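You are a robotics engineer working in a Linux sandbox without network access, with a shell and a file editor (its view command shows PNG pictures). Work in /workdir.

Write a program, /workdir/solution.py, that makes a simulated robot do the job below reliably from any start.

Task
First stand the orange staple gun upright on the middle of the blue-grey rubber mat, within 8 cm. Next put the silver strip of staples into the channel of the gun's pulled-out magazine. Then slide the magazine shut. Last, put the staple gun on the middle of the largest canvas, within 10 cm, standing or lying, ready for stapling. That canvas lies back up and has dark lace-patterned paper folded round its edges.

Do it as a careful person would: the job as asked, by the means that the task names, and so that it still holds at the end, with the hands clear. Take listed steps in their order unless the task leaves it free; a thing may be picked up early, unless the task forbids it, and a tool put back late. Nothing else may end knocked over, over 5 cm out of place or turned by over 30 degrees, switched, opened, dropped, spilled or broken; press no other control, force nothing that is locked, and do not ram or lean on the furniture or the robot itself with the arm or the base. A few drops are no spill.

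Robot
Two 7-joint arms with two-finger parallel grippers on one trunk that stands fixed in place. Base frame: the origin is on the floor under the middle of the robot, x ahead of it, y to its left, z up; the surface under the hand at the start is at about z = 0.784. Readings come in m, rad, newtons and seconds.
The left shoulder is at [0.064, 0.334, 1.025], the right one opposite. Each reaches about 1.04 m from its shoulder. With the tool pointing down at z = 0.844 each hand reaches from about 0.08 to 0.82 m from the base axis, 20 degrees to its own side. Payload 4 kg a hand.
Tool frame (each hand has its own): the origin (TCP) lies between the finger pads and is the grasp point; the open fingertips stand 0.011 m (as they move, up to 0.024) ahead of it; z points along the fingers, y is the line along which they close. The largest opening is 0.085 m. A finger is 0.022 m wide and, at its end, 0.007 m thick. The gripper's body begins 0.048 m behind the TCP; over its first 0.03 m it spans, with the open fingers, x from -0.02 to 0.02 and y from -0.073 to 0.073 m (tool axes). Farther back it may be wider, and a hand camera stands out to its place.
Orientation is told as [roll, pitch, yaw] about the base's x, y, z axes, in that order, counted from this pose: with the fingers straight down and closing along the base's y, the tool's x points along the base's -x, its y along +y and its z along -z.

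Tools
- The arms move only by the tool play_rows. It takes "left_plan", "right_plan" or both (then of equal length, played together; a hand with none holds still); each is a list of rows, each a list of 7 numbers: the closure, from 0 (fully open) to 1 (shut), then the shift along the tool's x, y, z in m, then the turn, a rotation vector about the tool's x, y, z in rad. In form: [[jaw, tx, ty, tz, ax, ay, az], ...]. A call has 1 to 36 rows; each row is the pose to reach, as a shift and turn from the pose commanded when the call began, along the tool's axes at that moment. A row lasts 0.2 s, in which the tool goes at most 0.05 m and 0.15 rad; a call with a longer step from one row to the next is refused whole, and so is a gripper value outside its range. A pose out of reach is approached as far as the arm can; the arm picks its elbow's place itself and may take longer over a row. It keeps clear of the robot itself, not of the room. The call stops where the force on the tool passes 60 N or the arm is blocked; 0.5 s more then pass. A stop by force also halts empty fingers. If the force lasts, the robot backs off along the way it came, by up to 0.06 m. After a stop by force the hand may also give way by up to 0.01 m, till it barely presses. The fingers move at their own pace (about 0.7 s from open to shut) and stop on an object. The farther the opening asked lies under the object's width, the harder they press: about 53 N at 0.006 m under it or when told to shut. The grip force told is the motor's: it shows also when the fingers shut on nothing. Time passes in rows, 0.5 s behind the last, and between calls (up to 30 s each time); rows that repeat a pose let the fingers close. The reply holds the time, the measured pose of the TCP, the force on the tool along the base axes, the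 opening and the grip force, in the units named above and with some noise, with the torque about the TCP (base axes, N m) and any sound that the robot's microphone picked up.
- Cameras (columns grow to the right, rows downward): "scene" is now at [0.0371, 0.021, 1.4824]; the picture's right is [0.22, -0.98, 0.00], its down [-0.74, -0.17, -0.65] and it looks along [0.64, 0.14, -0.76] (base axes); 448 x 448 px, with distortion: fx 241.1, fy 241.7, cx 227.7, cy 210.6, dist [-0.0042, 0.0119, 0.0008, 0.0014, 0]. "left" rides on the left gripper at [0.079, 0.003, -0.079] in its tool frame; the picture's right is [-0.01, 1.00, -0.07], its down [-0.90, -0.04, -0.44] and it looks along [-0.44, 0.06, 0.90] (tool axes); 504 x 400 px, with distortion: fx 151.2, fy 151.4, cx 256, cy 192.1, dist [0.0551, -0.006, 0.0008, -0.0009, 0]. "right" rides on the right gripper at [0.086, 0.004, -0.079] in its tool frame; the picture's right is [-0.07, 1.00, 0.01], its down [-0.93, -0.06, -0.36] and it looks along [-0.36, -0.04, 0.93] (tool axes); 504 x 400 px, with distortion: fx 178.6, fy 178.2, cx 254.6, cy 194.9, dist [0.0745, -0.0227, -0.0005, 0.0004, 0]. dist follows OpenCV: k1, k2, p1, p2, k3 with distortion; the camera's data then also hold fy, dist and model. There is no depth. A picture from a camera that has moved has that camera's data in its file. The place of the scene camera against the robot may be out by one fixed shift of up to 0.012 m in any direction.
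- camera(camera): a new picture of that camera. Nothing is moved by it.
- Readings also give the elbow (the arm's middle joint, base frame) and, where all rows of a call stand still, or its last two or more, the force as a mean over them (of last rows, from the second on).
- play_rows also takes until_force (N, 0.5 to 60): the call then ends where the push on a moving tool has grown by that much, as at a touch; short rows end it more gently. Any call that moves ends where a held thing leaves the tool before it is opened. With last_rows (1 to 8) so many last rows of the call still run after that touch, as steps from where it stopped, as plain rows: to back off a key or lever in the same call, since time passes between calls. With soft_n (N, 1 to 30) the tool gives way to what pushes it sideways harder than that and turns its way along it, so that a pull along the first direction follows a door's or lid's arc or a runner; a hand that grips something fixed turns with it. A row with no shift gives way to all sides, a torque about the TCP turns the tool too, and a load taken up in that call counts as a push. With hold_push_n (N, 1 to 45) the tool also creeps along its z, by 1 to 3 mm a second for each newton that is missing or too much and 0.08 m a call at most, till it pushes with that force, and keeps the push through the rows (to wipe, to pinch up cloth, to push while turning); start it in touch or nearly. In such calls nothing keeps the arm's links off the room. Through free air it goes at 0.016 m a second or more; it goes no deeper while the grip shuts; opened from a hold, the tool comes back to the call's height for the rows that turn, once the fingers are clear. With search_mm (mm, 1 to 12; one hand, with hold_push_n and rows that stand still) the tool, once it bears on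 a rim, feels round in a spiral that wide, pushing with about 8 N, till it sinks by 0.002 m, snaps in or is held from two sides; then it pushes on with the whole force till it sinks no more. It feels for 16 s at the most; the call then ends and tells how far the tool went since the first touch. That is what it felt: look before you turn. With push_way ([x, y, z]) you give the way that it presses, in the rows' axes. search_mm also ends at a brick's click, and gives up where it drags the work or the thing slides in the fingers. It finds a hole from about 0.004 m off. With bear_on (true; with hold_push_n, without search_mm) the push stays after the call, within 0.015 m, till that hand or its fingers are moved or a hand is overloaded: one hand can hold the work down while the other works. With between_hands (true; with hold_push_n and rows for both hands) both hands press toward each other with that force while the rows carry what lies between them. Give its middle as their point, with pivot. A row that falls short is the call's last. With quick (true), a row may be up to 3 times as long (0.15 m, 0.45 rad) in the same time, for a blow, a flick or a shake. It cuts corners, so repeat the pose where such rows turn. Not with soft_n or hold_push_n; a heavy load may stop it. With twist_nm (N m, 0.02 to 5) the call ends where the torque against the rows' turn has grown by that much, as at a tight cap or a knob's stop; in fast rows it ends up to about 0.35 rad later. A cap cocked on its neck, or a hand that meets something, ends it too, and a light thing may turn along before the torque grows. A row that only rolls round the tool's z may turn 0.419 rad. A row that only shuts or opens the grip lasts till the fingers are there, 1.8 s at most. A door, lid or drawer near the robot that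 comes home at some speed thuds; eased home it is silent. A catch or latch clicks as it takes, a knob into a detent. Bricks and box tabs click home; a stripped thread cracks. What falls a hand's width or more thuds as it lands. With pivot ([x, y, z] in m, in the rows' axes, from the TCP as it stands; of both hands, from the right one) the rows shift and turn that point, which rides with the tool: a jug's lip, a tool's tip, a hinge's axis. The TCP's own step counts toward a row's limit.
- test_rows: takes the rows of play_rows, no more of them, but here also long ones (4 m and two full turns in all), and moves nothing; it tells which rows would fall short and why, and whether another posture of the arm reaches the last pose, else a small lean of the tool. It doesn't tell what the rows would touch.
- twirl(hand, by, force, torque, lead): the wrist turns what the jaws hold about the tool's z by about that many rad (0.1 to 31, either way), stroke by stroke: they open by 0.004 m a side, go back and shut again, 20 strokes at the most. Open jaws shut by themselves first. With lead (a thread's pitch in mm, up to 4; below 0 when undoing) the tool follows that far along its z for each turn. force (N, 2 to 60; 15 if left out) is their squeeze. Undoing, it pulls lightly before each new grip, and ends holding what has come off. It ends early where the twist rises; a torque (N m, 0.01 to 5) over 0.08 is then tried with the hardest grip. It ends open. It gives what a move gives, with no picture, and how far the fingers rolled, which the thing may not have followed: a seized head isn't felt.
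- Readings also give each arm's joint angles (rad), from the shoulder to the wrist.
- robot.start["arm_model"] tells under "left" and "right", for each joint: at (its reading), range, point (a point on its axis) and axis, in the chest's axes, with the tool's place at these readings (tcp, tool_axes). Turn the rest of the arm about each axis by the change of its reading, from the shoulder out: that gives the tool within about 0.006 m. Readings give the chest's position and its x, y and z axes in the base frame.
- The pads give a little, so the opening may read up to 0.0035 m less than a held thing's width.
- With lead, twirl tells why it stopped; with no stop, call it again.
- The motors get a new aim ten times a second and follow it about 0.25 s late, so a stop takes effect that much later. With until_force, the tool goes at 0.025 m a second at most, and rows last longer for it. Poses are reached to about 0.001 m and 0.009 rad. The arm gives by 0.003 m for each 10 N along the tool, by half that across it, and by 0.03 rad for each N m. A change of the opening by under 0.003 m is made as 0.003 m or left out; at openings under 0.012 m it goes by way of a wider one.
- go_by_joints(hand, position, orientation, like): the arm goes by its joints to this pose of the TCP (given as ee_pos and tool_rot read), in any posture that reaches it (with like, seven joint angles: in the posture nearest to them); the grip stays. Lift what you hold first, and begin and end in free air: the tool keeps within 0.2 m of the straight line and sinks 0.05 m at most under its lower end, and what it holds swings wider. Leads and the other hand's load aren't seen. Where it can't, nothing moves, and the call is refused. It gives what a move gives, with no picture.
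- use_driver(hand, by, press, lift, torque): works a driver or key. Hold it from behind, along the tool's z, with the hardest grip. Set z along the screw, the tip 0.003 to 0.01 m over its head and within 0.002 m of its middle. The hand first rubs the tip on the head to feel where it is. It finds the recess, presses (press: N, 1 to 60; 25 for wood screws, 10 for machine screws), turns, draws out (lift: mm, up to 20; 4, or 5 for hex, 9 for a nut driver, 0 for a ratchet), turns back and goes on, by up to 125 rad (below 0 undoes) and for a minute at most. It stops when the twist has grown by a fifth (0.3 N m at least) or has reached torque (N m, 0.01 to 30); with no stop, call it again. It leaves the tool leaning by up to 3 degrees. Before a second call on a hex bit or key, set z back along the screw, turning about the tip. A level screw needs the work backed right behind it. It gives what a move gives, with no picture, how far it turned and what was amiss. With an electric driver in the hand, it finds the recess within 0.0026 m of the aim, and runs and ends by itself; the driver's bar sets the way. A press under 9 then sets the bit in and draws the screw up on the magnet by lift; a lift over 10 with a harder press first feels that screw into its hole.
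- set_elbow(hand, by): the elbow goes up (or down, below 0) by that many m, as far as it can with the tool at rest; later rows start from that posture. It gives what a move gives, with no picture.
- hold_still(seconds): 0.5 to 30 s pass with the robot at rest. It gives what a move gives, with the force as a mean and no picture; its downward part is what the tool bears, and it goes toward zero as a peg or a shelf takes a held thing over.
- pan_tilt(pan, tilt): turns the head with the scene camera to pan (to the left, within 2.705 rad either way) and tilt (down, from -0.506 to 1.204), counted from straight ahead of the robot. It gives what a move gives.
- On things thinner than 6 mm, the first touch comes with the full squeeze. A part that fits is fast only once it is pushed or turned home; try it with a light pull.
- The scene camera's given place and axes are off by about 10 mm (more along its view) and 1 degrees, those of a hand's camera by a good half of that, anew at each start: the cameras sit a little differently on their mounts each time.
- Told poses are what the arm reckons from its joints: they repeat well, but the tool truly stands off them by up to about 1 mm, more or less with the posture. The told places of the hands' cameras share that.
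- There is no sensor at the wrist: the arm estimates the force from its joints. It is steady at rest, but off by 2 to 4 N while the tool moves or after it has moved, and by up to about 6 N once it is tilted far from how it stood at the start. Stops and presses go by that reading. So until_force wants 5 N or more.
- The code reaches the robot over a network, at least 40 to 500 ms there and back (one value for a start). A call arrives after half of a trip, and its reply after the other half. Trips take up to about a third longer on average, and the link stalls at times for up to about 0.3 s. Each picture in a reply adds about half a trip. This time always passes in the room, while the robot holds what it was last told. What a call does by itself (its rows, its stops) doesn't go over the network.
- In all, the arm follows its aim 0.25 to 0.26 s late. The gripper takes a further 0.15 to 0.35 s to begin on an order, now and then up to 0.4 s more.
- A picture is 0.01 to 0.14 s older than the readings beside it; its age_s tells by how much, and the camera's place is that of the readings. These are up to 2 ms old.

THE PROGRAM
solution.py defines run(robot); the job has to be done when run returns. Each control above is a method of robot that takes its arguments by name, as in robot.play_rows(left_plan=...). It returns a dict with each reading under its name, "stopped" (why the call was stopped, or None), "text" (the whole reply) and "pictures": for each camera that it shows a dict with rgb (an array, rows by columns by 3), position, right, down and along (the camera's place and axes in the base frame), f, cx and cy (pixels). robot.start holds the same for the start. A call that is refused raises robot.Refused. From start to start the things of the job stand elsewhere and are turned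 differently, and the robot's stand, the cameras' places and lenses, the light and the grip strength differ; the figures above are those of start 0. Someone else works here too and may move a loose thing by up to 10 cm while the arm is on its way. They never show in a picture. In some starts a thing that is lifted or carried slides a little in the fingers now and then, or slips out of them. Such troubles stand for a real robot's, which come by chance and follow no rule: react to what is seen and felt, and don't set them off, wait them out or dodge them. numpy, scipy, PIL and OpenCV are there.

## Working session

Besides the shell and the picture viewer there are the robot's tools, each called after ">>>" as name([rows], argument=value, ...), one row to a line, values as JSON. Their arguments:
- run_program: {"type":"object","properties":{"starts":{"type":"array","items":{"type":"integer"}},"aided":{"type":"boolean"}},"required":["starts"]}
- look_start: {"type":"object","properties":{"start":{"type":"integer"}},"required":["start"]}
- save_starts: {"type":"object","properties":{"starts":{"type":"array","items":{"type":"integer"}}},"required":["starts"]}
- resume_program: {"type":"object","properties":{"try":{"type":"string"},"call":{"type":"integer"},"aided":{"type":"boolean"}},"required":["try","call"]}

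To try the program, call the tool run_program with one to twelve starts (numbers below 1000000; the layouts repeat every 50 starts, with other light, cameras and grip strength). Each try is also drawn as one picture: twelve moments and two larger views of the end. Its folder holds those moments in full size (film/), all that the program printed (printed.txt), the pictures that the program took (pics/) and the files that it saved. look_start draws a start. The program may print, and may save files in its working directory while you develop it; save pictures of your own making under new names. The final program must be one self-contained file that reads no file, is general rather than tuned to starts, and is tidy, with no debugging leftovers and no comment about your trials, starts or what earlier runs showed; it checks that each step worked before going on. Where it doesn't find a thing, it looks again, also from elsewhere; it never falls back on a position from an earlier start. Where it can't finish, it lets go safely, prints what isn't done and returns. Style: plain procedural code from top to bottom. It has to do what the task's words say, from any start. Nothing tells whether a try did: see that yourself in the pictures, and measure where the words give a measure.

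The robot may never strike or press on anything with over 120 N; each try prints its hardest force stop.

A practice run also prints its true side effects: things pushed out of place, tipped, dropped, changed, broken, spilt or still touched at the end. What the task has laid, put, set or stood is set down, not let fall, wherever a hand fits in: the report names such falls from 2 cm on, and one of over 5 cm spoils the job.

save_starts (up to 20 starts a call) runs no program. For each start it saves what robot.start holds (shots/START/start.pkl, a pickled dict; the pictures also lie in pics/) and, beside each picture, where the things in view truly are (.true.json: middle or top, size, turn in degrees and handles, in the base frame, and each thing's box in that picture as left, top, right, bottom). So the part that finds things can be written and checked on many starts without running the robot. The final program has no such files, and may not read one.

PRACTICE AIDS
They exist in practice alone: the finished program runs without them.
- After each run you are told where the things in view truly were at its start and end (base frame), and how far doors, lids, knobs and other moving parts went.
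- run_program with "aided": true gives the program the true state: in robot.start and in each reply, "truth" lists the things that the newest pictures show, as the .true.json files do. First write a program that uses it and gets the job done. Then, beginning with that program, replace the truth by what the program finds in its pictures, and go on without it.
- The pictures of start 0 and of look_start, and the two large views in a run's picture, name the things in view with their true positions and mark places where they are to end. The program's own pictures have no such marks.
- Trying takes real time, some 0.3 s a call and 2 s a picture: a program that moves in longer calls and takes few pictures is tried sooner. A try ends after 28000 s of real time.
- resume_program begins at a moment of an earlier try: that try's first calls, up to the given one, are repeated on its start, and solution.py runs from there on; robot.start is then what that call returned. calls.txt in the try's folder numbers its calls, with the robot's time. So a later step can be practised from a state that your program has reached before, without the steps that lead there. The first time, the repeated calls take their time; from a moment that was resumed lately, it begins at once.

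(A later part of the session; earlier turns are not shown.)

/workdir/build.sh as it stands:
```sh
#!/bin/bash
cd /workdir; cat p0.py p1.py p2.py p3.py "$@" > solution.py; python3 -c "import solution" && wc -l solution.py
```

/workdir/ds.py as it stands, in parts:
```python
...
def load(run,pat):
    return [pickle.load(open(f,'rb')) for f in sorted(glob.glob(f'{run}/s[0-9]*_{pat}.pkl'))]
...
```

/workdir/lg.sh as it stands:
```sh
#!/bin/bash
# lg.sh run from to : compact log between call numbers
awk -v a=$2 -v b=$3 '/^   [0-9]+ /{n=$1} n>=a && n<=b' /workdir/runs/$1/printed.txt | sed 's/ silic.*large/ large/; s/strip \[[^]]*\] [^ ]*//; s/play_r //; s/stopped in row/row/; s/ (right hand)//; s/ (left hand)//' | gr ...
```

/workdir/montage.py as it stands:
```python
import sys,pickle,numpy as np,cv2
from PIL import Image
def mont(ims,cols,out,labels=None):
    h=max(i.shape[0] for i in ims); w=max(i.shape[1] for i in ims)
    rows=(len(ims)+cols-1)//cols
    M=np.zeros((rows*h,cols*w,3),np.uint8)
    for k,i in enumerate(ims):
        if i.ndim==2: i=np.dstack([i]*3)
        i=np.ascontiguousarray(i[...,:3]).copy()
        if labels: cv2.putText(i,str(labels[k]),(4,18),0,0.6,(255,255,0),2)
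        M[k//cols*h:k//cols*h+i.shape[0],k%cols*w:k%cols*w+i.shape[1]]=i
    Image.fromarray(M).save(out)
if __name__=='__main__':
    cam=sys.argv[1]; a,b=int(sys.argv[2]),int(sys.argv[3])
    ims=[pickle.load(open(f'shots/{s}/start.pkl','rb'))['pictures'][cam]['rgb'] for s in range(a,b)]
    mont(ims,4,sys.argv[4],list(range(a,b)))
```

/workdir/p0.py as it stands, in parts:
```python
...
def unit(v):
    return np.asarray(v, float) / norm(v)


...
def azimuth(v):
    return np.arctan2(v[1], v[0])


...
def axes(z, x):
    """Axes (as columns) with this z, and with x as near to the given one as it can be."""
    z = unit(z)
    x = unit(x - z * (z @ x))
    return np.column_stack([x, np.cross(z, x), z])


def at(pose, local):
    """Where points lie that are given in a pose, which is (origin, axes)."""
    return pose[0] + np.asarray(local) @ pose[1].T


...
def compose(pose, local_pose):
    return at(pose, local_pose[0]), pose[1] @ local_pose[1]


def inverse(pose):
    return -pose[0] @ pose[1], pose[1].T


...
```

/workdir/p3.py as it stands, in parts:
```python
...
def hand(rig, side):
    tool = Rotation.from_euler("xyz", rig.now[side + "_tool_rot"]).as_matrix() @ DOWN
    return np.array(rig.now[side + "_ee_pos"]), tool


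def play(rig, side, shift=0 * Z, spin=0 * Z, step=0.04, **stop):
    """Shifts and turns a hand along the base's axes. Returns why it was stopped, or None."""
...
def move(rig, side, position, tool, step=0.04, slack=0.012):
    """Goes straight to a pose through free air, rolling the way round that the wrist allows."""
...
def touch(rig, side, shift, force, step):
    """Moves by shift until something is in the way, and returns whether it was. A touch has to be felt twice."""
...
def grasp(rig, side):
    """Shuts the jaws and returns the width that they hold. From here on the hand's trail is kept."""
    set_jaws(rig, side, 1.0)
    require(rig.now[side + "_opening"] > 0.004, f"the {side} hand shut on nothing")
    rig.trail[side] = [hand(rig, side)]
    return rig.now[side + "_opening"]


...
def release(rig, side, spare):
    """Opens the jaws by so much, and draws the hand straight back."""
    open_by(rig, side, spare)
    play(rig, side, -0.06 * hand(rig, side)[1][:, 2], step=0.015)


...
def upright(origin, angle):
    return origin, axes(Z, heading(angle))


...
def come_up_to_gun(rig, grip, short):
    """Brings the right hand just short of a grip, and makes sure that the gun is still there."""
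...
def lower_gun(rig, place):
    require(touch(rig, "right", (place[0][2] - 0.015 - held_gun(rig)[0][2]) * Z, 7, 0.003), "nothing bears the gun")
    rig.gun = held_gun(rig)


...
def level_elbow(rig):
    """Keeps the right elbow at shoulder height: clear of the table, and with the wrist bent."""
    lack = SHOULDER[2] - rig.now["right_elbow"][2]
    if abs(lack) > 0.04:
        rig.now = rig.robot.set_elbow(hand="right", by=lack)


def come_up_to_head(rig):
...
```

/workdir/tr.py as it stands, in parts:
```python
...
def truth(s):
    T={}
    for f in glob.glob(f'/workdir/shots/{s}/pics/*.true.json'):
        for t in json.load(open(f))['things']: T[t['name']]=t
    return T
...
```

```bash
cd /workdir && cat tr.py; python3 - <<'E'
import tr,glob,os
for d in sorted(glob.glob('shots/*'), key=lambda x:int(os.path.basename(x))):
    s=int(os.path.basename(d)); T=tr.truth(s)
    t=T.get('strip of staples')
    print(s, t and (t['centre'], t['yaw'], t.get('tilt'), t.get('size')), end=' | ')
print(T['strip of staples'])
E
for r in 020_start15 020_start22 020_start29 020_start33 020_start5; do echo $r; grep -n -i "strip" runs/$r/printed.txt | grep TRUE | sed 's/.*pic \([a-z]*\) TRUE.*strip/strip/' | cut -c1-45 | uniq -c | tail -4; done
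```

```text
import json,glob
def truth(s):
    T={}
    for f in glob.glob(f'/workdir/shots/{s}/pics/*.true.json'):
        for t in json.load(open(f))['things']: T[t['name']]=t
    return T
if __name__=='__main__':
  import numpy as np
  for s in range(40):
    T=truth(s)
    g=T['staple gun'];m=T['staple magazine'];l=T['staple gun lever'];st=T['strip of staples'];c=T['large canvas'];r=T['silicone iron rest']
    print(s,'G',g['centre'],g['size'],g['tilt'],'mag',round(np.degrees(np.arctan2(m['axis'][1],m['axis'][0]))),m['now'],'lev',l['axis'][2],'| S',st['centre'],st['size'][1],st['yaw'],st['tilt'],'| M',r['centre'][:2],r['yaw'],'| C',c['centre'][:2],c['yaw'],c['size'][0])
0 ([0.337, 0.401, 0.787], 62.0, 0, [0.011, 0.06, 0.008]) | 1 ([0.652, 0.203, 0.778], -178.0, 0, [0.011, 0.06, 0.008]) | 2 ([0.466, 0.299, 0.777], -24.0, 0, [0.011, 0.06, 0.008]) | 3 ([0.32, 0.171, 0.79], -49.0, 0, [0.011, 0.06, 0.008]) | 4 ([0.472, 0.324, 0.79], 43.0, 0, [0.011, 0.06, 0.008]) | 5 ([0.466, 0.155, 0.793], 171.0, 0, [0.011, 0.06, 0.008]) | 6 ([0.343, 0.308, 0.787], 14.0, 0, [0.011, 0.06, 0.008]) | 7 ([0.366, 0.399, 0.794], 85.0, 0, [0.011, 0.06, 0.008]) | 8 ([0.281, 0.372, 0.779], -73.0, 0, [0.011, 0.06, 0.008]) | 9 ([0.334, 0.264, 0.782], -86.0, 0, [0.011, 0.06, 0.008]) | 10 ([0.282, 0.249, 0.783], -171.0, 0, [0.011, 0.06, 0.008]) | 11 ([0.281, 0.117, 0.789], -19.0, 0, [0.011, 0.06, 0.008]) | 12 ([0.467, 0.326, 0.786], -131.0, 0, [0.011, 0.06, 0.008]) | 13 ([0.361, 0.324, 0.776], 125.0, 0, [0.011, 0.06, 0.008]) | 14 ([0.475, 0.16, 0.789], -26.0, 0, [0.011, 0.06, 0.008]) | 15 ([0.423, 0.318, 0.778], -80.0, 0, [0.011, 0.06, 0.008]) | 16 ([0.458, 0.445, 0.781], 77.0, 0, [0.011, 0.06, 0.008]) | 17 ([0.679, 0.245, 0.785], 94.0, 0, [0.011, 0.06, 0.008]) | 18 ([0.331, 0.314, 0.781], -95.0, 0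, [0.011, 0.06, 0.008]) | 19 ([0.303, 0.129, 0.78], -153.0, 0, [0.011, 0.06, 0.008]) | 20 ([0.413, 0.287, 0.786], -170.0, 0, [0.011, 0.06, 0.008]) | 21 ([0.303, 0.326, 0.791], -56.0, 0, [0.011, 0.06, 0.008]) | 22 ([0.288, 0.398, 0.776], 25.0, 0, [0.011, 0.06, 0.008]) | 23 ([0.594, 0.134, 0.789], -30.0, 0, [0.011, 0.06, 0.008]) | 24 ([0.472, 0.337, 0.79], -5.0, 0, [0.011, 0.06, 0.008]) | 25 ([0.351, 0.257, 0.788], 87.0, 0, [0.011, 0.06, 0.008]) | 26 ([0.32, 0.355, 0.787], 92.0, 0, [0.011, 0.06, 0.008]) | 27 ([0.291, 0.224, 0.79], -105.0, 0, [0.011, 0.06, 0.008]) | 28 ([0.319, 0.143, 0.791], 30.0, 0, [0.011, 0.06, 0.008]) | 29 ([0.346, 0.085, 0.779], -99.0, 0, [0.011, 0.06, 0.008]) | 30 ([0.487, 0.338, 0.78], -45.0, 0, [0.011, 0.06, 0.008]) | 31 ([0.478, 0.311, 0.775], -149.0, 0, [0.011, 0.06, 0.008]) | 32 ([0.473, 0.402, 0.774], 74.0, 0, [0.011, 0.06, 0.008]) | 33 ([0.406, 0.215, 0.775], -14.0, 0, [0.011, 0.06, 0.008]) | 34 ([0.448, 0.44, 0.779], -8.0, 0, [0.011, 0.06, 0.008]) | 35 ([0.594, 0.223, 0.78], 47.0, 0, [0.011, 0.06, 0.008]) | 36 ([0.507, 0.219, 0.792], 28.0, 0, [0.011, 0.06, 0.008]) | 37 ([0.578, 0.136, 0.791], 87.0, 0, [0.011, 0.06, 0.008]) | 38 ([0.513, 0.291, 0.79], -170.0, 0, [0.011, 0.06, 0.008]) | 39 ([0.322, 0.334, 0.782], 149.0, 0, [0.011, 0.06, 0.008]) | {'name': 'strip of staples', 'centre': [0.322, 0.334, 0.782], 'size': [0.011, 0.06, 0.008], 'yaw': 149.0, 'tilt': 0, 'foot_top_z': [0.778, 0.786], 'box': [382, 56, 425, 90]}
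020_start15
      1 strip [0.4, 0.209, 0.817] -1.0/1 silic [0.406
      1 strip [0.399, 0.209, 0.815] -1.0/1 silic [0.4
      3 strip [0.399, 0.208, 0.787] -2.0/0 silic [0.4
     12 strip [13.461, -30.917, -100.002] -2.0/0 sili
020_start22
     11 strip [0.288, 0.398, 0.776] 25.0/0 silic [0.5
      1 strip [0.497, 0.239, 0.817] 5.0/0 silic [0.50
      4 strip [0.498, 0.239, 0.785] 5.0/0 silic [0.50
     11 strip [13.972, -30.735, -100.004] 5.0/0 silic
020_start29
      1 strip [0.425, 0.069, 0.82] 180.0/1 silic [0.3
      1 strip [0.425, 0.07, 0.819] 180.0/1 silic [0.3
      3 strip [0.425, 0.071, 0.788] -179.0/0 silic [0
     12 strip [15.669, -29.939, -100.001] -179.0/0 si
020_start33
      3 strip [0.477, 0.156, 0.784] -2.0/0 silic [0.4
      7 strip [16.517, -29.479, -100.005] -2.0/0 sili
      2 strip [16.517, -29.479, -100.005] -2.0/0 larg
      2 strip [16.517, -29.479, -100.005] -2.0/0 sili
020_start5
      1 strip [12.748, -31.25, -99.987] -179.0/0 sili
      2 strip [12.748, -31.25, -99.987] -179.0/0 larg
      1 strip [12.748, -31.25, -99.987] -179.0/0 sili
      2 strip [12.748, -31.25, -99.987] -179.0/0 larg
```

```bash
cd /workdir && grep -H -E "^Setback" runs/*/printed.txt | cut -c1-150 | uniq -c; ls runs | wc -l; ./lg.sh 020_start14 88 112 230
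```

```text
      8 runs/012_start0/printed.txt:Setback while standing the gun on the mat: the gun doesn't stand on the middle of the mat
      1 runs/012_start2/printed.txt:Setback while standing the gun on the mat: the gun is no longer where it was seen
      1 runs/016_start0/printed.txt:Setback while standing the gun on the mat: the gun is no longer where it was seen
      1 runs/016_start5/printed.txt:Setback while standing the gun on the mat: the gun is no longer where it was seen
      1 runs/016_start5/printed.txt:Setback while standing the gun on the mat: the right hand lost its hold
      2 runs/016_start5/printed.txt:Setback while putting the gun on the canvas: the right hand ran into something
      1 runs/017_start14/printed.txt:Setback while standing the gun on the mat: the gun is no longer where it was seen
      3 runs/017_start14/printed.txt:Setback while putting the gun on the canvas: the staple gun can't be found
      1 runs/017_start5/printed.txt:Setback while putting the gun on the canvas: the right hand ran into something
      1 runs/017_start5/printed.txt:Setback while putting the gun on the canvas: the right hand fell short
      1 runs/018_start14/printed.txt:Setback while standing the gun on the mat: the gun didn't stay standing
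      1 runs/020_start14/printed.txt:Setback while loading the strip: the left hand lost its hold
      1 runs/020_start15/printed.txt:Setback while standing the gun on the mat: the gun is no longer where it was seen
      1 runs/020_start5/printed.txt:Setback while standing the gun on the mat: the gun is no longer where it was seen
      7 runs/020_start5/printed.txt:Setback while putting the gun on the canvas: the right hand fell short
51
   88 L t155 [0.4769, 0.1602, 0.8319] F[0.5, 1.0, -0.3] o0.0275/0 q[ 0.51  0.6   0.19  1.8  -0.16  0.75 -1.36] el1.37   
   90 pic left TRUE ([ 0.39   -0.044   0.7905] rpy[ 0.   0.  89.4])  large [0.903, -0.057, 0.793] 84.0/0
> hover_over_strip/find_strips (([0.476  0.1596 0.7927] 1.1170 1.3190)) 2.1s
> find_strip/hover_over_strip ([0.476  0.1596 0.7927] [0.4384 0.8988 0.    ]) 4.3s
> take_strip/find_strip ([0.476  0.1596 0.7927] [0.4384 0.8988 0.    ]) 4.3s
   91 L t159 [0.4786, 0.1634, 0.8267] F[0.3, -0.8, 0.0] o0.0275/0 q[ 0.51  0.61  0.19  1.8  -0.16  0.74 -1.36] el1.37   
   92 L t160 [0.4782, 0.1636, 0.8267] F[0.3, -0.6, -0.7] o0.0275/0 q[ 0.51  0.61  0.19  1.8  -0.16  0.74 -1.35] el1.37   
   93 L t160 [0.4781, 0.1649, 0.8266] F[1.4, -0.6, -0.9] o0.0275/0 q[ 0.5   0.61  0.18  1.82 -0.16  0.73 -1.34] el1.37   
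   94 L t161 [0.4782, 0.1647, 0.8261] F[1.2, 0.8, -1.5] o0.0275/0 q[ 0.5   0.61  0.19  1.81 -0.16  0.74 -1.35] el1.37   
   95 L t162 [0.4778, 0.1635, 0.827] F[1.0, 0.1, -0.7] o0.0275/0 q[ 0.5   0.61  0.19  1.81 -0.16  0.74 -1.35] el1.37   
   96 L t165 [0.4785, 0.1637, 0.8087] F[1.4, -0.8, -0.1] o0.0275/0 q[ 0.5   0.64  0.18  1.82 -0.17  0.69 -1.34] el1.36 6 row 13: the force on the tool changed by as muc 
   97 L t166 [0.4785, 0.1637, 0.8087] F[1.4, -0.4, 0.0] o0.0275/0 q[ 0.5   0.64  0.18  1.82 -0.17  0.69 -1.34] el1.36 6 row 4: the force on the tool changed by as much 
   98 L t167 [0.4781, 0.1639, 0.8129] F[1.6, -0.8, -1.3] o0.0275/0 q[ 0.5   0.64  0.18  1.82 -0.17  0.7  -1.34] el1.36   
   99 L t168 [0.4781, 0.1639, 0.8127] F[1.4, -0.8, -1.3] o0.0275/0 q[ 0.5   0.64  0.18  1.82 -0.17  0.7  -1.34] el1.36   
   100 L t169 [0.4781, 0.1639, 0.8127] F[1.5, -0.9, -1.3] o0.0275/0 q[ 0.5   0.64  0.18  1.82 -0.17  0.7  -1.34] el1.36   
   101 L t170 [0.4786, 0.1637, 0.8128] F[1.2, -0.4, -1.9] o0.0275/0 q[ 0.5   0.64  0.19  1.82 -0.17  0.7  -1.35] el1.36   
   102 L t171 [0.4786, 0.1637, 0.813] F[1.3, -0.6, -1.5] o0.0116/23 q[ 0.5   0.64  0.19  1.82 -0.17  0.7  -1.35] el1.36   
   103 L t172 [0.4785, 0.1633, 0.8515] F[0.3, -0.4, -1.4] o0.0112/23 q[ 0.52  0.57  0.2   1.78 -0.15  0.81 -1.36] el1.38   
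   104 L t173 [0.4783, 0.1975, 0.8513] F[0.6, -1.2, 1.7] o0.0112/23 q[ 0.44  0.54  0.2   1.83 -0.16  0.78 -1.28] el1.38   
   105 L t174 [0.4189, 0.1977, 0.8515] F[2.3, -0.9, 1.0] o0.0000/18 q[ 0.58  0.45  0.3   2.02 -0.2   0.7  -1.59] el1.40  row 3: the held thing left the tool; the comman 
Setback while loading the strip: the left hand lost its hold
   106 L t175 [0.419, 0.1975, 0.8515] F[2.6, -1.1, 1.1] o0.0100/0 q[ 0.58  0.45  0.3   2.01 -0.2   0.7  -1.59] el1.40   
   107 L t177 [0.4184, 0.1981, 0.912] F[0.9, -0.4, -1.0] o0.0100/0 q[ 0.61  0.34  0.34  1.94 -0.14  0.88 -1.64] el1.42   
   108 L t178 [0.4185, 0.1971, 0.9946] F[0.5, 0.7, 0.5] o0.0100/0 q[ 0.64  0.23  0.35  1.78 -0.08  1.14 -1.7 ] el1.43   
   109 go_by_ L t186 [0.33, 0.5194, 1.0195] F[0.9, 0.7, 1.1] o0.0100/0 q[-0.06  0.09  0.61  1.87 -0.05  1.2   0.68] el1.44   
   110 R t188 [0.1975, -0.1629, 1.0578] F[2.6, -0.2, 0.1] o0.0852/0 q[ 0.32 -0.47 -0.13  2.2  -0.32  1.17  0.87] el1.40   
   112 pic right TRUE ([ 0.39   -0.044   0.7905] rpy[ 0.   0.  89.4])  large [0.903, -0.057, 0.793] 84.0/0
> find_gun/search_gun (([ 0.3927 -0.0437  0.7897] rpy[-0.4 -0.5 90.2]) 0.9030) 0.3s
> follow/find_rectangle ([ 0.35   -0.02    0.7907] 1.6057 0.6807) 0.2s
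> follow/find_rectangle ([ 0.35   -0.02    0.7907] 1.6057 0.6807) 0.3s
> do_job/follow ([ 0.35   -0.024   0.7907] 1.6057) 0.5s
```

```bash
cd /workdir && cat mk.py ds.py; python3 - <<'E'
import pickle,cv2,numpy as np
ims=[]
for f in ['s087_hover_over_strip','s090_hover_over_strip','s148_hover_over_strip','s151_hover_over_strip','s162_seat_strip','s175_look_into_channel']:
    d=pickle.load(open(f'runs/020_start14/{f}.pkl','rb'))
    im=d['pictures']['left']['rgb'][100:330,160:350]
    ims.append(cv2.resize(im,None,fx=2.6,fy=2.6,interpolation=cv2.INTER_CUBIC))
cv2.imwrite('v/a.png',np.vstack([np.hstack(ims[:3]),np.hstack(ims[3:])])[...,::-1])
E
```

```text
import sys,glob,pickle,numpy as np,cv2
from montage import mont
out,cols,sc=sys.argv[1],int(sys.argv[2]),float(sys.argv[3]); a=sys.argv[4:]; box=None
if ',' in a[0]: box=list(map(int,a.pop(0).split(',')))
ims=[]
for f in a:
    r=pickle.load(open(f,'rb')); im=(list(r['pictures'].values())[0] if 'pictures' in r else r)['rgb']
    if box: im=im[box[1]:box[3],box[0]:box[2]]
    ims.append(cv2.resize(im,None,fx=sc,fy=sc,interpolation=cv2.INTER_CUBIC if sc>=1 else cv2.INTER_AREA))
mont(ims,cols,out,[f.replace('runs/','').replace('start','')[:-4] for f in a])
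import pickle,glob,numpy as np
np.set_printoptions(precision=4, suppress=True, linewidth=200)
def load(run,pat):
    return [pickle.load(open(f,'rb')) for f in sorted(glob.glob(f'{run}/s[0-9]*_{pat}.pkl'))]
def tru(r):
    t=r['truth']; t=t.get('things',t) if isinstance(t,dict) else t
    return {x['name']:x for x in t}
def start(run): return pickle.load(open(run+'/start.pkl','rb'))
RUNS=sorted(glob.glob('runs/009_start[2456]')+glob.glob('runs/010_*')+glob.glob('runs/011_*'),key=lambda s:int(s.split('start')[1]))
import re,time
exec(open('/workdir/p0.py').read())
def tool_of(r,h): return np.array(r[h+'_ee_pos']),Rotation.from_euler('xyz',r[h+'_tool_rot']).as_matrix()@DOWN
def V(r,err=None,cam=None):
    cam=cam or list(r['pictures'])[0]; v=make_view(r['pictures'][cam])
    if cam!='scene':
        if err is not None: v=corrected(v,err[cam])
        v['tcp'],v['tool']=tool_of(r,cam)
        v['free']=past_gripper(v,v['tcp'],v['tool'],r[cam+'_opening'])
    return v
def table_true(run):
    return tru(start(run))['strip of staples']['foot_top_z'][0]
import os
CAL=pickle.load(open('cal.pkl','rb')) if os.path.exists('cal.pkl') else {}
def gun_t(r):
    T=tru(r)
    U=unit(T['staple magazine']['axis']); W=unit(T['staple gun lever']['axis']); Vv=unit(np.cross(U,W))
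    return np.array(T['staple gun']['centre'])-0.0595*Vv,np.column_stack([U,np.cross(Vv,U),Vv])
exec(open('/workdir/p1.py').read())
from montage import mont
def draw_gun(v,pose):
    im=v['rgb'].copy()
    for m,c in ((v['orange'],(0,0,255)),(v['free']>0,(255,255,0)))+(((prism(v,pose,[BODY,HOLE]),(0,255,0)),) if pose else ()):
        im[m&~shrink(m,3)]=c
    return im
def perr(p,t):
    if p is None: return np.ones(6)*999
    return np.r_[(at(p,GUN_MIDDLE)-at(t,GUN_MIDDLE))@t[1]*1000,np.degrees(turn_of(t[1].T@p[1]))]
exec(open('/workdir/p2.py').read())
def W(f):
    r=pickle.load(open(f,'rb')); v=V(r,r['error']); mark_orange(v); v['r']=r; v['table']=r['table']; return v
def G(pat): return sorted(glob.glob(pat),key=lambda s:[int(x) for x in re.findall(r'\d+',s)])
```

View /workdir/v/a.png

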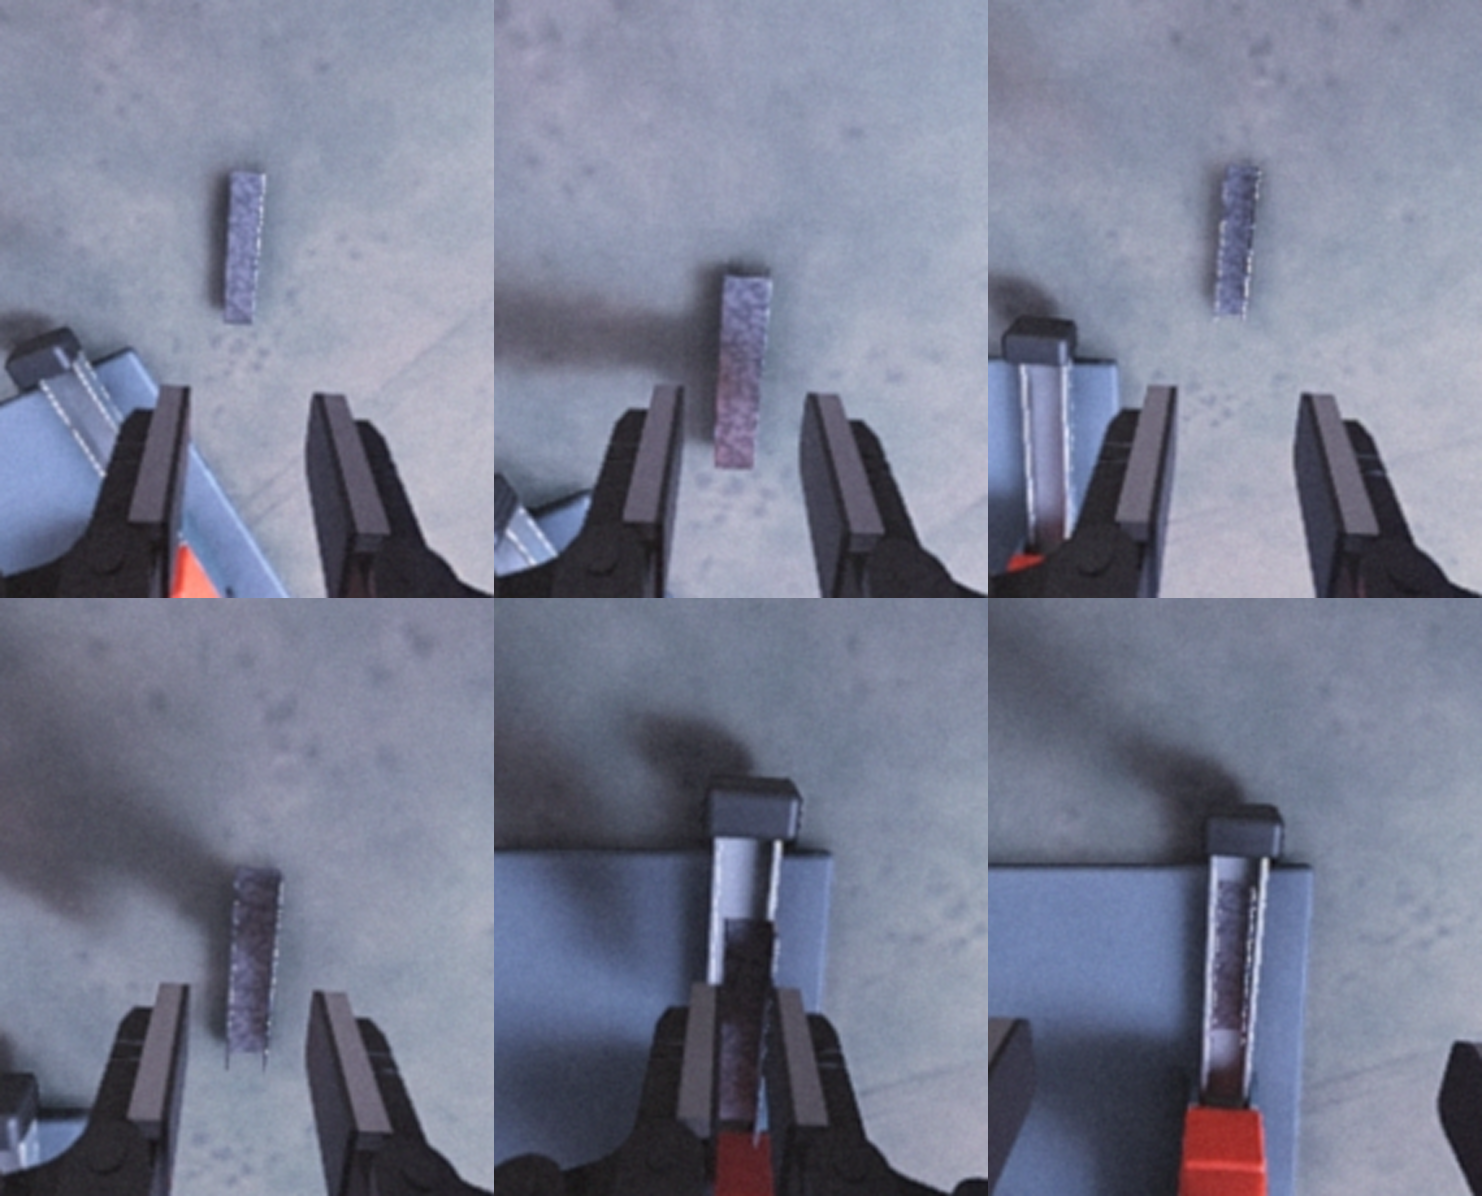

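```bash
cd /workdir && for r in 016_start5 017_start5; do echo == $r; n=$(grep -B1 -m1 "ran into" runs/$r/printed.txt | head -1 | awk '{print $1}'); ./lg.sh $r $((n-14)) $((n+3)) 220; done; cat e2.py | head -50
```

```text
== 016_start5
   184 L t321 [0.6874, 0.3301, 1.0391] F[0.8, -0.6, 2.0] o0.0853/0 q[-0.34  0.79  0.18  1.16 -1.12  1.51  1.97] el1.32   
   185 go_by_ R t331 [0.5002, -0.3598, 1.0495] F[0.2, 1.3, -1.9] o0.0853/0 q[-0.79  0.62 -1.29  1.43  0.6   1.52  1.1 ] el1.37   
   186 go_by_ R t334 [0.3975, -0.2483, 0.9532] F[0.4, 2.5, -0.9] o0.0853/0 q[-1.28  1.65 -1.76  2.    0.59  1.03  1.07] el1.00   
   187 R t336 [0.3969, -0.2004, 0.884] F[0.0, 1.9, -0.6] o0.0684/0 q[-1.21  1.74 -1.58  2.08  0.74  0.85  1.08] el0.96   
   189 pic right TRUE ([ 0.393  -0.068   0.7945] rpy[ 0.   0.  90.6])  large [0.982, 0.049, 0.798] 93.0/0
> come_up_to_gun/fit_resting_gun (([ 0.3927 -0.0689  0.7952] rpy[-0.2  0.1 90.9]) 0.9533) 0.0s
   190 R t341 [0.3938, -0.1364, 0.8596] F[-1.1, 0.9, -0.9] o0.0684/0 q[-1.07  1.73 -1.48  2.15  0.89  0.62  0.96] el0.97 10  
   191 R t342 [0.3938, -0.1365, 0.8596] F[-1.4, 0.8, -0.5] o0.0277/20 q[-1.07  1.73 -1.48  2.15  0.89  0.62  0.97] el0.97   
> put_gun_on_canvas/place_on_canvas ([0.973  0.0487 0.7894] rpy[ 0.   0.  32.9]) 0.0s
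   192 R t344 [0.3943, -0.148, 0.8982] F[0.2, 1.4, -6.2] o0.0277/20 q[-1.15  1.89 -1.57  2.12  0.77  0.72  1.09] el0.90   
   194 pic left TRUE ([ 0.3941 -0.0813  0.8317] rpy[-0.   5.1 90.6])  large [0.982, 0.049, 0.798] 93.0/0
> fit check_grip (([ 0.3934 -0.0822  0.8341] rpy[-0.3  3.5 90.3]) 0.8885) guess ([ 0.3938 -0.0687  0.8477] rpy[ -0.1 -11.2  90.4])
   195 R t346 [0.3953, -0.1485, 0.8917] F[-0.3, 3.3, -6.8] o0.0277/20 q[-1.21  2.12 -1.49  2.01  0.57  0.8   1.43] el0.81   
   197 pic left TRUE ([ 0.3932 -0.0668  0.8454] rpy[ 0.6 -9.8 91.2])  large [0.982, 0.049, 0.798] 93.0/0
> fit check_grip (([ 0.3926 -0.0671  0.8479] rpy[  0.3 -11.3  90.6]) 0.9184) guess ([ 0.3927 -0.0676  0.8477] rpy[  0.3 -12.   90.8])
   198 R t351 [0.4625, -0.1447, 0.8963] F[1.3, 3.1, -6.8] o0.0277/19 q[-1.15  2.02 -1.44  1.98  0.44  0.57  1.55] el0.85  row 6: the arm was blocked (upper arm on somet 
Setback while putting the gun on the canvas: the right hand ran into something
   199 go_by_ L t355 [0.3298, 0.5199, 1.02] F[0.6, -0.9, 1.4] o0.0853/0 q[-0.05  0.08  0.62  1.87 -0.05  1.2   0.69] el1.44   
   200 R t357 [0.3949, -0.1491, 0.8913] F[0.6, 2.0, -6.5] o0.0277/20 q[-1.2   2.   -1.38  2.01  0.38  0.74  1.62] el0.85   
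   201 R t358 [0.3944, -0.1473, 0.8986] F[0.0, 2.5, -6.4] o0.0277/20 q[-1.14  1.7  -1.39  2.11  0.4   0.59  1.45] el0.98   
== 017_start5
   156 R t290 [0.3802, -0.06, 0.886] F[2.8, 2.2, -2.1] o0.0443/0 q[ 1.49  1.22 -0.04  2.34 -1.52 -1.65 -1.56] el1.17 10  
   157 R t292 [0.38, -0.0601, 0.8858] F[2.7, 1.0, -1.9] o0.0259/19 q[ 1.49  1.22 -0.04  2.34 -1.52 -1.65 -1.56] el1.17   
   158 R t293 [0.3798, -0.0597, 0.9257] F[3.9, 2.1, -7.1] o0.0259/20 q[ 1.49  1.09 -0.05  2.4  -1.52 -1.64 -1.48] el1.22   
   160 pic right TRUE ([ 0.3936 -0.0666  0.8345] rpy[-0.6  0.6 90.6])  large [0.982, 0.049, 0.798] 93.0/0
> fit check_grip (([ 0.393  -0.0668  0.8341] rpy[ 0.2 -0.2 90.9]) 0.9364) guess ([ 0.3936 -0.067   0.8358] rpy[-0.5 -0.3 90.8])
   161 R t297 [0.5265, -0.0348, 0.9276] F[2.8, 2.5, -5.3] o0.0259/20 q[ 1.16  1.07  0.21  2.31 -0.89 -1.58 -1.43] el1.23   
   163 pic right TRUE ([ 0.5417 -0.0395  0.8365] rpy[-0.6  0.6 98.6])  large [0.982, 0.049, 0.798] 93.0/0
> fit check_grip (([ 0.5415 -0.0395  0.8364] rpy[-0.4  0.1 99. ]) 0.9409) guess ([ 0.5405 -0.0404  0.8363] rpy[ 0.2  0.1 98.7])
   164 R t300 [0.6721, -0.006, 0.9258] F[2.1, 3.1, -5.7] o0.0259/20 q[ 0.89  1.07  0.35  2.01 -0.42 -1.37 -1.39] el1.22   
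   166 pic right TRUE ([ 0.6872 -0.0096  0.8355] rpy[  0.    0.6 106.3])  large [0.982, 0.049, 0.798] 93.0/0
> fit check_grip (([ 0.6866 -0.0091  0.8351] rpy[  0.   -0.4 106.6]) 0.9453) guess ([ 0.6869 -0.0095  0.8345] rpy[  0.2  -0.2 107. ])
   167 R t304 [0.8187, 0.0192, 0.9264] F[3.0, 2.6, -6.4] o0.0259/20 q[ 0.68  1.16  0.42  1.54 -0.07 -1.08 -1.48] el1.19   
   169 pic right TRUE ([0.8342 0.0175 0.8355] rpy[  0.    0.6 114.8])  large [0.982, 0.049, 0.798] 93.0/0
> fit check_grip (([0.8332 0.0184 0.8352] rpy[  0.9  -0.6 114.3]) 0.9463) guess ([0.8333 0.0178 0.8354] rpy[  0.4  -0.1 114.8])
   170 R t308 [0.9607, 0.0432, 0.8822] F[2.1, 3.2, -4.2] o0.0259/20 q[ 0.42  1.47  0.37  0.75  0.29 -0.71 -1.74] el1.07  row 6: the arm was blocked; the commanded pose 
Setback while putting the gun on the canvas: the right hand ran into something
   171 R t310 [0.8182, 0.02, 0.9267] F[4.1, 2.0, -6.6] o0.0259/20 q[ 0.66  1.16  0.4   1.54 -0.07 -1.08 -1.46] el1.19   
   172 R t312 [0.6721, -0.0062, 0.9261] F[3.1, 2.7, -5.9] o0.0259/20 q[ 0.89  1.07  0.34  2.01 -0.43 -1.38 -1.37] el1.23   
   173 R t315 [0.5256, -0.0339, 0.9274] F[4.1, 3.5, -7.0] o0.0259/20 q[ 1.14  1.07  0.18  2.31 -0.9  -1.61 -1.41] el1.23   

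def do_job(rig):
    SPY.rig = rig; SPY.stack.append('x')
    import pickle
    r = dict(error={k: np.array(v) for k, v in {'left': [-0.003020148716770811, -0.002162304321906542, 0.0067544512247933045, -0.0031064984908406555, -0.0026641203034636087, 0.004181626819151502], 'right': [-0.0010315891205007436, -0.00017954658724851614, 0.0018897915756697747, -2.9553113574211972e-05, -0.003195316358568481, 0.0010360285798374665]}.items()}, table=0.7842729857141381)
    rig.error, rig.table = r['error'], r['table']
    rig.now = rig.robot.hold_still(seconds=0.5)
    rig.jaw['right'] = 1.0; rig.trail['right'] = [hand(rig, 'right')]
    grip = handle_grip((0, turn(X * 1.5)))
    rig.grip = grip
    check_grip(rig, 'right'); check_grip(rig, 'right')
    lower_gun(rig, (rig.table * Z, 0))
    open_round_handle(rig, grip)
    leave_gun(rig, 0.0)
```

```bash
cd /workdir && cat > pre.py <<'E'
# usage: pre.py run > prelude that defines prepare(rig)
import sys,glob,pickle,numpy as np
run='runs/'+sys.argv[1]
r=pickle.load(open(sorted(glob.glob(run+'/s[0-9]*.pkl'))[-1],'rb'))
print(f'''

def prepare(rig):
    SPY.rig = rig; SPY.stack.append('x')
    rig.error = {{k: np.array(v) for k, v in { {k:v.tolist() for k,v in r['error'].items()} }.items()}}
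    rig.table = {float(r['table'])}
    rig.now = rig.robot.hold_still(seconds=0.5)


def true_gun(rig, cam='left'):
    r = rig.robot.camera(camera=cam)
    t = r['truth']; T = {{x['name']: x for x in (t.get('things', t) if isinstance(t, dict) else t)}}
    U = unit(T['staple magazine']['axis']); V = unit(np.cross(U, T['staple gun lever']['axis']))
    print('LEVER', T['staple gun lever'].get('now'))
    return np.array(T['staple gun']['centre']) - 0.0595 * V, np.column_stack([U, np.cross(V, U), V])
''')
E
python3 pre.py 020_start5 > e0.py
cat > e3.py <<'E'

def do_job(rig):
    prepare(rig)
    rig.gun = true_gun(rig)
    rig.gun = upright(rig.gun[0], azimuth(rig.gun[1][:, 0]))
    come_up_to_head(rig)
    for u, v, dip in ((-0.047, 0.098, 22), (-0.056, 0.04, 22), (-0.02, 0.124, 32), (-0.055, 0.05, 22), (-0.068, 0.065, 22)):
        print('GRIP', u, v, dip)
        grip = np.array([u, 0, v]), axes([np.cos(np.radians(dip)), 0, -np.sin(np.radians(dip))], Z)
        rig.jaw['right'] = 0.2
        come_up_to_gun(rig, grip, 0.08)
        level_elbow(rig)
        touch(rig, "right", at(rig.gun, grip[0]) - hand(rig, "right")[0], 10, 0.005)
        grasp(rig, 'right'); rig.grip = compose(inverse(true_gun(rig)), hand(rig, 'right'))
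        place = rig.gun
        def report(w):
            g = true_gun(rig); rig.grip = compose(inverse(g), hand(rig, 'right'))
            print('RES', w, rig.grip[0], 'dip %.1f' % np.degrees(np.arcsin(-rig.grip[1][2, 2])), 'open', rig.now['right_opening'])
        report('grasp')
        play(rig, 'right', 0.1 * Z, step=0.01); report('slow lift')
        rig.robot.hold_still(seconds=10); report('wait')
        for step in (0.025, 0.049):
            for k in (1, -1, 1, -1):
                play(rig, 'right', k * 0.048 * Z, step=step)
            report('shake %.3f' % step)
        level_elbow(rig)
        move(rig, 'right', *compose((place[0] + 0.03 * Z, place[1]), rig.grip), step=0.01, slack=1)
        level_elbow(rig)
        lower_gun(rig, place)
        release(rig, 'right', 0.03)
        play(rig, 'right', -0.03 * hand(rig, 'right')[1][:, 2])
        rig.gun = true_gun(rig)
        rig.gun = upright(rig.gun[0], azimuth(rig.gun[1][:, 0]))
_dj = do_job
def do_job(rig):
    try: _dj(rig)
    except Setback as e: print('Setback', e)
E
./build.sh dbg.py e0.py e3.py
```

```text
1232 solution.py
```

>>> resume_program(try="020_start5", call=158, aided=true)

```text
start 5: the program ran to its end; ended at 384 s after 61 calls; force stops 0; side effects: staple gun is still touched; picture: runs/021_start5/film.png
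truly, at the start (base frame, m): staple gun middle [0.54, -0.257, 0.804], turned 163.0 degrees; iron rest top [0.397, -0.047, 0.795], turned 103.0 degrees; strip of staples middle [0.466, 0.155, 0.793], turned 171.0 degrees; staple channel top [0.488, -0.11, 0.807], turned 163.0 degrees; staple magazine middle [0.493, -0.093, 0.807], slid to 0.0949 (shut 0.0, open 0.095); large canvas middle [0.982, 0.049, 0.798], turned 93.0 degrees; staple gun lever middle [0.617, -0.254, 0.802], turned to -0.0 degrees (shut 0.0, open 27.0); silicone iron rest middle [0.397, -0.047, 0.792], turned 103.0 degrees
truly, at the end (base frame, m): staple gun middle [0.389, -0.077, 0.885], turned 3.0 degrees; iron rest top [0.397, -0.047, 0.795], turned 103.0 degrees; staple channel top [0.388, -0.045, 0.815], turned 3.0 degrees; staple magazine middle [0.387, -0.028, 0.815], slid to 0.0 (shut 0.0, open 0.095); large canvas middle [0.982, 0.049, 0.798], turned 93.0 degrees; staple gun lever middle [0.388, -0.048, 0.956], turned to -0.0 degrees (shut 0.0, open 27.0); silicone iron rest middle [0.397, -0.047, 0.792], turned 103.0 degrees; claw hammer middle [0.72, 0.351, 0.804], turned 5.0 degrees; staple lifter middle [0.664, 0.456, 0.8], turned -10.0 degrees; pencil middle [0.848, 0.491, 0.793], turned -7.0 degrees; staple box middle [0.61, 0.555, 0.799], turned -112.0 degrees; ruler middle [0.975, 0.418, 0.791], turned 2.0 degrees; old canvas middle [0.857, 0.628, 0.797], turned -95.0 degrees; spring clamp middle [1.047, 0.352, 0.801], turned -10.0 degrees
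truly, parts that move: staple magazine slides from 0 (shut) to 95 (open) mm: 94.9 at the start, -0 to 95 on the way, 0 at the end; staple gun lever turns from 0 (shut) to 27 (open) degrees: -0 at the start, -0 to -0 on the way, -0 at the end
```

```bash
cd /workdir; grep -E "^(GRIP|RES|Setback)" runs/021_start5/printed.txt; ./lg.sh 021_start5 1 70 200 | grep -v -E "LEVER|^RES"
```

```text
GRIP -0.047 0.098 22
RES grasp [-0.048   0.0001  0.0987] dip 22.2 open 0.0277
RES slow lift [-0.0495  0.0002  0.096 ] dip 10.9 open 0.0277
RES wait [-0.0499  0.0002  0.0955] dip 10.4 open 0.0277
RES shake 0.025 [-0.05   -0.0005  0.095 ] dip 10.3 open 0.0277
RES shake 0.049 [-0.051  -0.0002  0.0958] dip 4.9 open 0.0277
GRIP -0.056 0.04 22
RES grasp [-0.0574  0.0006  0.0415] dip 22.2 open 0.0335
RES slow lift [-0.0541  0.0005  0.0573] dip -2.1 open 0.0328
RES wait [-0.0545 -0.      0.0587] dip -1.6 open 0.0328
RES shake 0.025 [-0.054   0.0003  0.061 ] dip -7.2 open 0.0328
RES shake 0.049 [-0.0551  0.      0.0646] dip -11.9 open 0.0328
Setback the right hand ran into something
   2 pic left TRUE ([ 0.393  -0.068   0.7945] rpy[ 0.   0.  91.1])  large [0.982, 0.049, 0.798] 93.0/0
   3 go_by_ R t294 [0.4994, -0.3597, 1.0498] F[0.0, 0.4, -0.8] o0.0853/0 q[-0.79  0.63 -1.3   1.43  0.61  1.53  1.09] el1.37   
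   4 go_by_ R t297 [0.3959, -0.2474, 0.9547] F[0.7, 2.1, -1.9] o0.0853/0 q[-1.28  1.64 -1.76  2.    0.59  1.04  1.06] el1.00   
   5 R t298 [0.3957, -0.2002, 0.8859] F[0.3, 2.9, -1.0] o0.0684/0 q[-1.2   1.74 -1.6   2.07  0.75  0.87  1.06] el0.96   
   7 pic right TRUE ([ 0.393  -0.068   0.7945] rpy[ 0.   0.  91.1])  large [0.982, 0.049, 0.798] 93.0/0
> come_up_to_gun/fit_resting_gun (([ 0.3899 -0.07    0.7955] rpy[ 0.2  0.4 92.7]) 0.9526) 0.0s
GRIP -0.047 0.098 22
   8 R t301 [0.3961, -0.1897, 0.9241] F[0.5, 2.5, -2.4] o0.0684/0 q[-1.16  1.66 -1.67  2.07  0.69  0.87  1.01] el1.00   
   10 pic right TRUE ([ 0.393  -0.068   0.7945] rpy[ 0.   0.  91.1])  large [0.982, 0.049, 0.798] 93.0/0
> come_up_to_gun/fit_resting_gun (([ 0.3893 -0.0702  0.795 ] rpy[ 0.3  0.5 93. ]) 0.9083) 0.0s
   11 R t306 [0.3917, -0.1156, 0.8939] F[0.7, 1.2, -1.5] o0.0684/0 q[-1.    1.64 -1.54  2.15  0.84  0.6   0.9 ] el1.00 10  
   12 R t308 [0.3921, -0.116, 0.8942] F[1.6, 1.2, -0.6] o0.0277/20 q[-1.    1.64 -1.54  2.15  0.84  0.6   0.9 ] el1.00   
   13 pic left TRUE ([ 0.3932 -0.068   0.7955] rpy[-1.1  0.  91.1])  large [0.982, 0.049, 0.798] 93.0/0
   14 pic left TRUE ([ 0.3932 -0.068   0.7955] rpy[-1.1  0.  91.1])  large [0.982, 0.049, 0.798] 93.0/0
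   15 R t311 [0.3923, -0.1163, 0.9936] F[1.3, 1.1, -6.8] o0.0277/20 q[-0.99  1.47 -1.75  2.12  0.65  0.68  0.8 ] el1.07   
   16 pic left TRUE ([ 0.3971 -0.0867  0.8898] rpy[-3.5 11.5 92.3])  large [0.982, 0.049, 0.798] 93.0/0
   18 pic left TRUE ([ 0.3971 -0.0873  0.8899] rpy[-3.5 12.1 92.3])  large [0.982, 0.049, 0.798] 93.0/0
   19 R t324 [0.3925, -0.1164, 1.0424] F[0.0, 2.8, -7.4] o0.0277/20 q[-0.99  1.39 -1.85  2.07  0.57  0.73  0.77] el1.10   
   20 R t325 [0.3921, -0.1161, 0.9936] F[0.4, 3.1, -6.1] o0.0277/20 q[-0.99  1.48 -1.76  2.12  0.66  0.68  0.8 ] el1.07   
   21 R t326 [0.3921, -0.1164, 1.0418] F[-0.6, 3.2, -6.7] o0.0277/20 q[-0.99  1.4  -1.86  2.07  0.58  0.73  0.76] el1.10   
   22 R t327 [0.392, -0.1165, 0.9931] F[0.3, 2.3, -6.1] o0.0277/20 q[-0.99  1.47 -1.75  2.12  0.65  0.67  0.81] el1.07   
   23 pic left TRUE ([ 0.3961 -0.0873  0.8899] rpy[-3.5 12.1 92.3])  large [0.982, 0.049, 0.798] 93.0/0
   24 R t328 [0.3918, -0.1165, 1.0414] F[-1.0, 1.8, -7.7] o0.0277/20 q[-0.99  1.4  -1.86  2.07  0.58  0.73  0.75] el1.10   
   25 R t329 [0.3921, -0.1162, 0.9938] F[0.4, 1.9, -5.6] o0.0277/20 q[-0.99  1.48 -1.76  2.12  0.66  0.68  0.8 ] el1.07   
   26 R t330 [0.3924, -0.1161, 1.0414] F[-0.4, 2.3, -7.9] o0.0277/20 q[-0.99  1.4  -1.85  2.07  0.57  0.73  0.76] el1.10   
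   27 R t331 [0.3916, -0.1158, 0.9939] F[-0.5, 2.7, -5.8] o0.0277/20 q[-0.99  1.48 -1.76  2.12  0.67  0.68  0.79] el1.07   
   28 pic left TRUE ([ 0.3963 -0.0957  0.8874] rpy[-3.4 17.5 92.4])  large [0.982, 0.049, 0.798] 93.0/0
   29 set_el R t333 [0.3917, -0.1159, 0.9938] F[-0.5, 1.8, -6.6] o0.0277/20 q[-0.96  1.57 -1.85  2.12  0.82  0.76  0.64] el1.03   
   30 R t335 [0.393, -0.1197, 0.9205] F[0.9, 3.2, -5.3] o0.0277/20 q[-1.06  2.   -1.66  2.09  0.8   0.76  0.98] el0.86   
   31 set_el R t338 [0.3925, -0.1196, 0.9207] F[-0.5, 3.4, -5.3] o0.0277/19 q[-1.03  1.59 -1.27  2.09 -0.05  0.56  1.83] el1.02   
   32 R t341 [0.3928, -0.1205, 0.89] F[0.3, 1.6, -4.4] o0.0277/20 q[-1.04  1.66 -1.22  2.07 -0.01  0.57  1.87] el0.99 7 row 13: the force on the tool changed by as mu 
   33 R t342 [0.3928, -0.1205, 0.8901] F[-0.2, 1.9, -4.1] o0.0277/20 q[-1.04  1.66 -1.22  2.06 -0.01  0.57  1.87] el0.99 7 row 3: the force on the tool changed by as muc 
   34 R t344 [0.3928, -0.1205, 0.8902] F[-0.3, 2.4, -1.4] o0.0583/0 q[-1.04  1.66 -1.22  2.07 -0.01  0.57  1.86] el0.99   
   35 R t345 [0.3972, -0.1803, 0.8953] F[0.1, 2.8, -2.3] o0.0583/0 q[-1.15  1.61 -1.21  1.99  0.    0.77  1.85] el1.01   
   36 R t346 [0.3991, -0.2094, 0.898] F[-0.1, 2.5, -2.3] o0.0583/0 q[-1.2   1.6  -1.21  1.94  0.    0.87  1.85] el1.02   
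   37 pic left TRUE ([ 0.389  -0.07    0.7945] rpy[ 0.   0.  92.3])  large [0.982, 0.049, 0.798] 93.0/0
GRIP -0.056 0.04 22
   38 R t348 [0.3939, -0.2009, 0.865] F[-0.3, 1.7, 1.2] o0.0684/0 q[-1.14  1.38 -1.17  2.06  0.1   0.67  1.79] el1.11   
   40 pic right TRUE ([ 0.389  -0.07    0.7945] rpy[ 0.   0.  92.3])  large [0.982, 0.049, 0.798] 93.0/0
> come_up_to_gun/fit_resting_gun (([ 0.3879 -0.0716  0.7962] rpy[ 0.1  0.1 93.1]) 0.9353) 0.0s
   41 set_el R t351 [0.394, -0.2007, 0.8653] F[0.4, 1.5, -0.3] o0.0684/0 q[-1.19  1.57 -1.37  2.06  0.48  0.74  1.4 ] el1.03   
   42 R t355 [0.3902, -0.1271, 0.8358] F[0.4, 2.5, -0.6] o0.0684/0 q[-1.01  1.59 -1.26  2.13  0.55  0.46  1.35] el1.02 10  
   43 R t356 [0.3907, -0.1274, 0.836] F[1.4, 2.6, 0.2] o0.0335/18 q[-1.01  1.59 -1.26  2.13  0.55  0.47  1.35] el1.02   
   44 pic left TRUE ([ 0.389  -0.07    0.7945] rpy[ 0.   0.  92.3])  large [0.982, 0.049, 0.798] 93.0/0
   45 pic left TRUE ([ 0.389  -0.07    0.7945] rpy[ 0.   0.  92.3])  large [0.982, 0.049, 0.798] 93.0/0
   46 R t360 [0.3907, -0.127, 0.9356] F[-0.9, 2.3, -5.9] o0.0328/16 q[-1.03  1.4  -1.48  2.15  0.4   0.54  1.22] el1.10   
   47 pic left TRUE ([ 0.39   -0.1019  0.861 ] rpy[ 0.1 24.8 92.5])  large [0.982, 0.049, 0.798] 93.0/0
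   49 pic left TRUE ([ 0.39   -0.1014  0.8597] rpy[-0.2 24.2 91.9])  large [0.982, 0.049, 0.798] 93.0/0
   50 R t372 [0.3912, -0.1274, 0.9838] F[-0.3, 2.0, -6.1] o0.0328/17 q[-1.05  1.33 -1.58  2.13  0.33  0.59  1.18] el1.13   
   51 R t373 [0.3899, -0.1275, 0.9355] F[-0.8, 2.0, -5.8] o0.0328/16 q[-1.03  1.41 -1.48  2.15  0.4   0.54  1.23] el1.10   
   52 R t374 [0.39, -0.1276, 0.9837] F[-1.3, 1.9, -6.9] o0.0328/17 q[-1.05  1.33 -1.58  2.13  0.33  0.59  1.18] el1.13   
   53 R t375 [0.3903, -0.1273, 0.9358] F[-0.5, 2.1, -5.4] o0.0328/16 q[-1.03  1.41 -1.48  2.15  0.4   0.54  1.23] el1.10   
   54 pic left TRUE ([ 0.3902 -0.1102  0.8561] rpy[-0.2 29.4 92. ])  large [0.982, 0.049, 0.798] 93.0/0
   55 R t377 [0.3901, -0.1277, 0.9844] F[0.5, 1.1, -6.1] o0.0328/17 q[-1.05  1.33 -1.58  2.13  0.32  0.59  1.18] el1.13   
   56 R t378 [0.3913, -0.1278, 0.9358] F[-1.1, 3.3, -3.6] o0.0328/16 q[-1.03  1.42 -1.48  2.14  0.4   0.55  1.24] el1.09   
   57 R t379 [0.3906, -0.1278, 0.984] F[-0.7, 1.9, -6.4] o0.0328/16 q[-1.05  1.33 -1.58  2.13  0.32  0.59  1.18] el1.13   
   58 R t380 [0.3905, -0.1273, 0.9374] F[1.2, 3.0, -0.4] o0.0328/17 q[-1.04  1.42 -1.48  2.15  0.4   0.53  1.24] el1.09   
   59 pic left TRUE ([ 0.3903 -0.1166  0.8532] rpy[-0.1 33.2 92. ])  large [0.982, 0.049, 0.798] 93.0/0
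   60 set_el R t382 [0.3907, -0.1281, 0.936] F[0.2, 1.5, -2.1] o0.0328/17 q[-1.03  1.58 -1.63  2.15  0.73  0.65  0.9 ] el1.03   
   61 R t384 [0.3912, -0.1277, 0.9078] F[-0.3, 3.7, -6.1] o0.0328/17 q[-1.11  2.01 -1.58  2.08  0.72  0.74  1.18] el0.85  row 5: the arm was blocked (upper arm on somet 
Setback the right hand ran into something
END t 383.6 calls 61
                                                                                                                                                                                                        
```

```bash
cd /workdir && sed -i 's/for u, v, dip in .*/for u, v, dip in ((-0.068, 0.065, 22), (-0.02, 0.124, 32), (-0.012, 0.128, 25), (-0.03, 0.114, 40)):/' e3.py && ./build.sh dbg.py e0.py e3.py
```

```text
1232 solution.py
```

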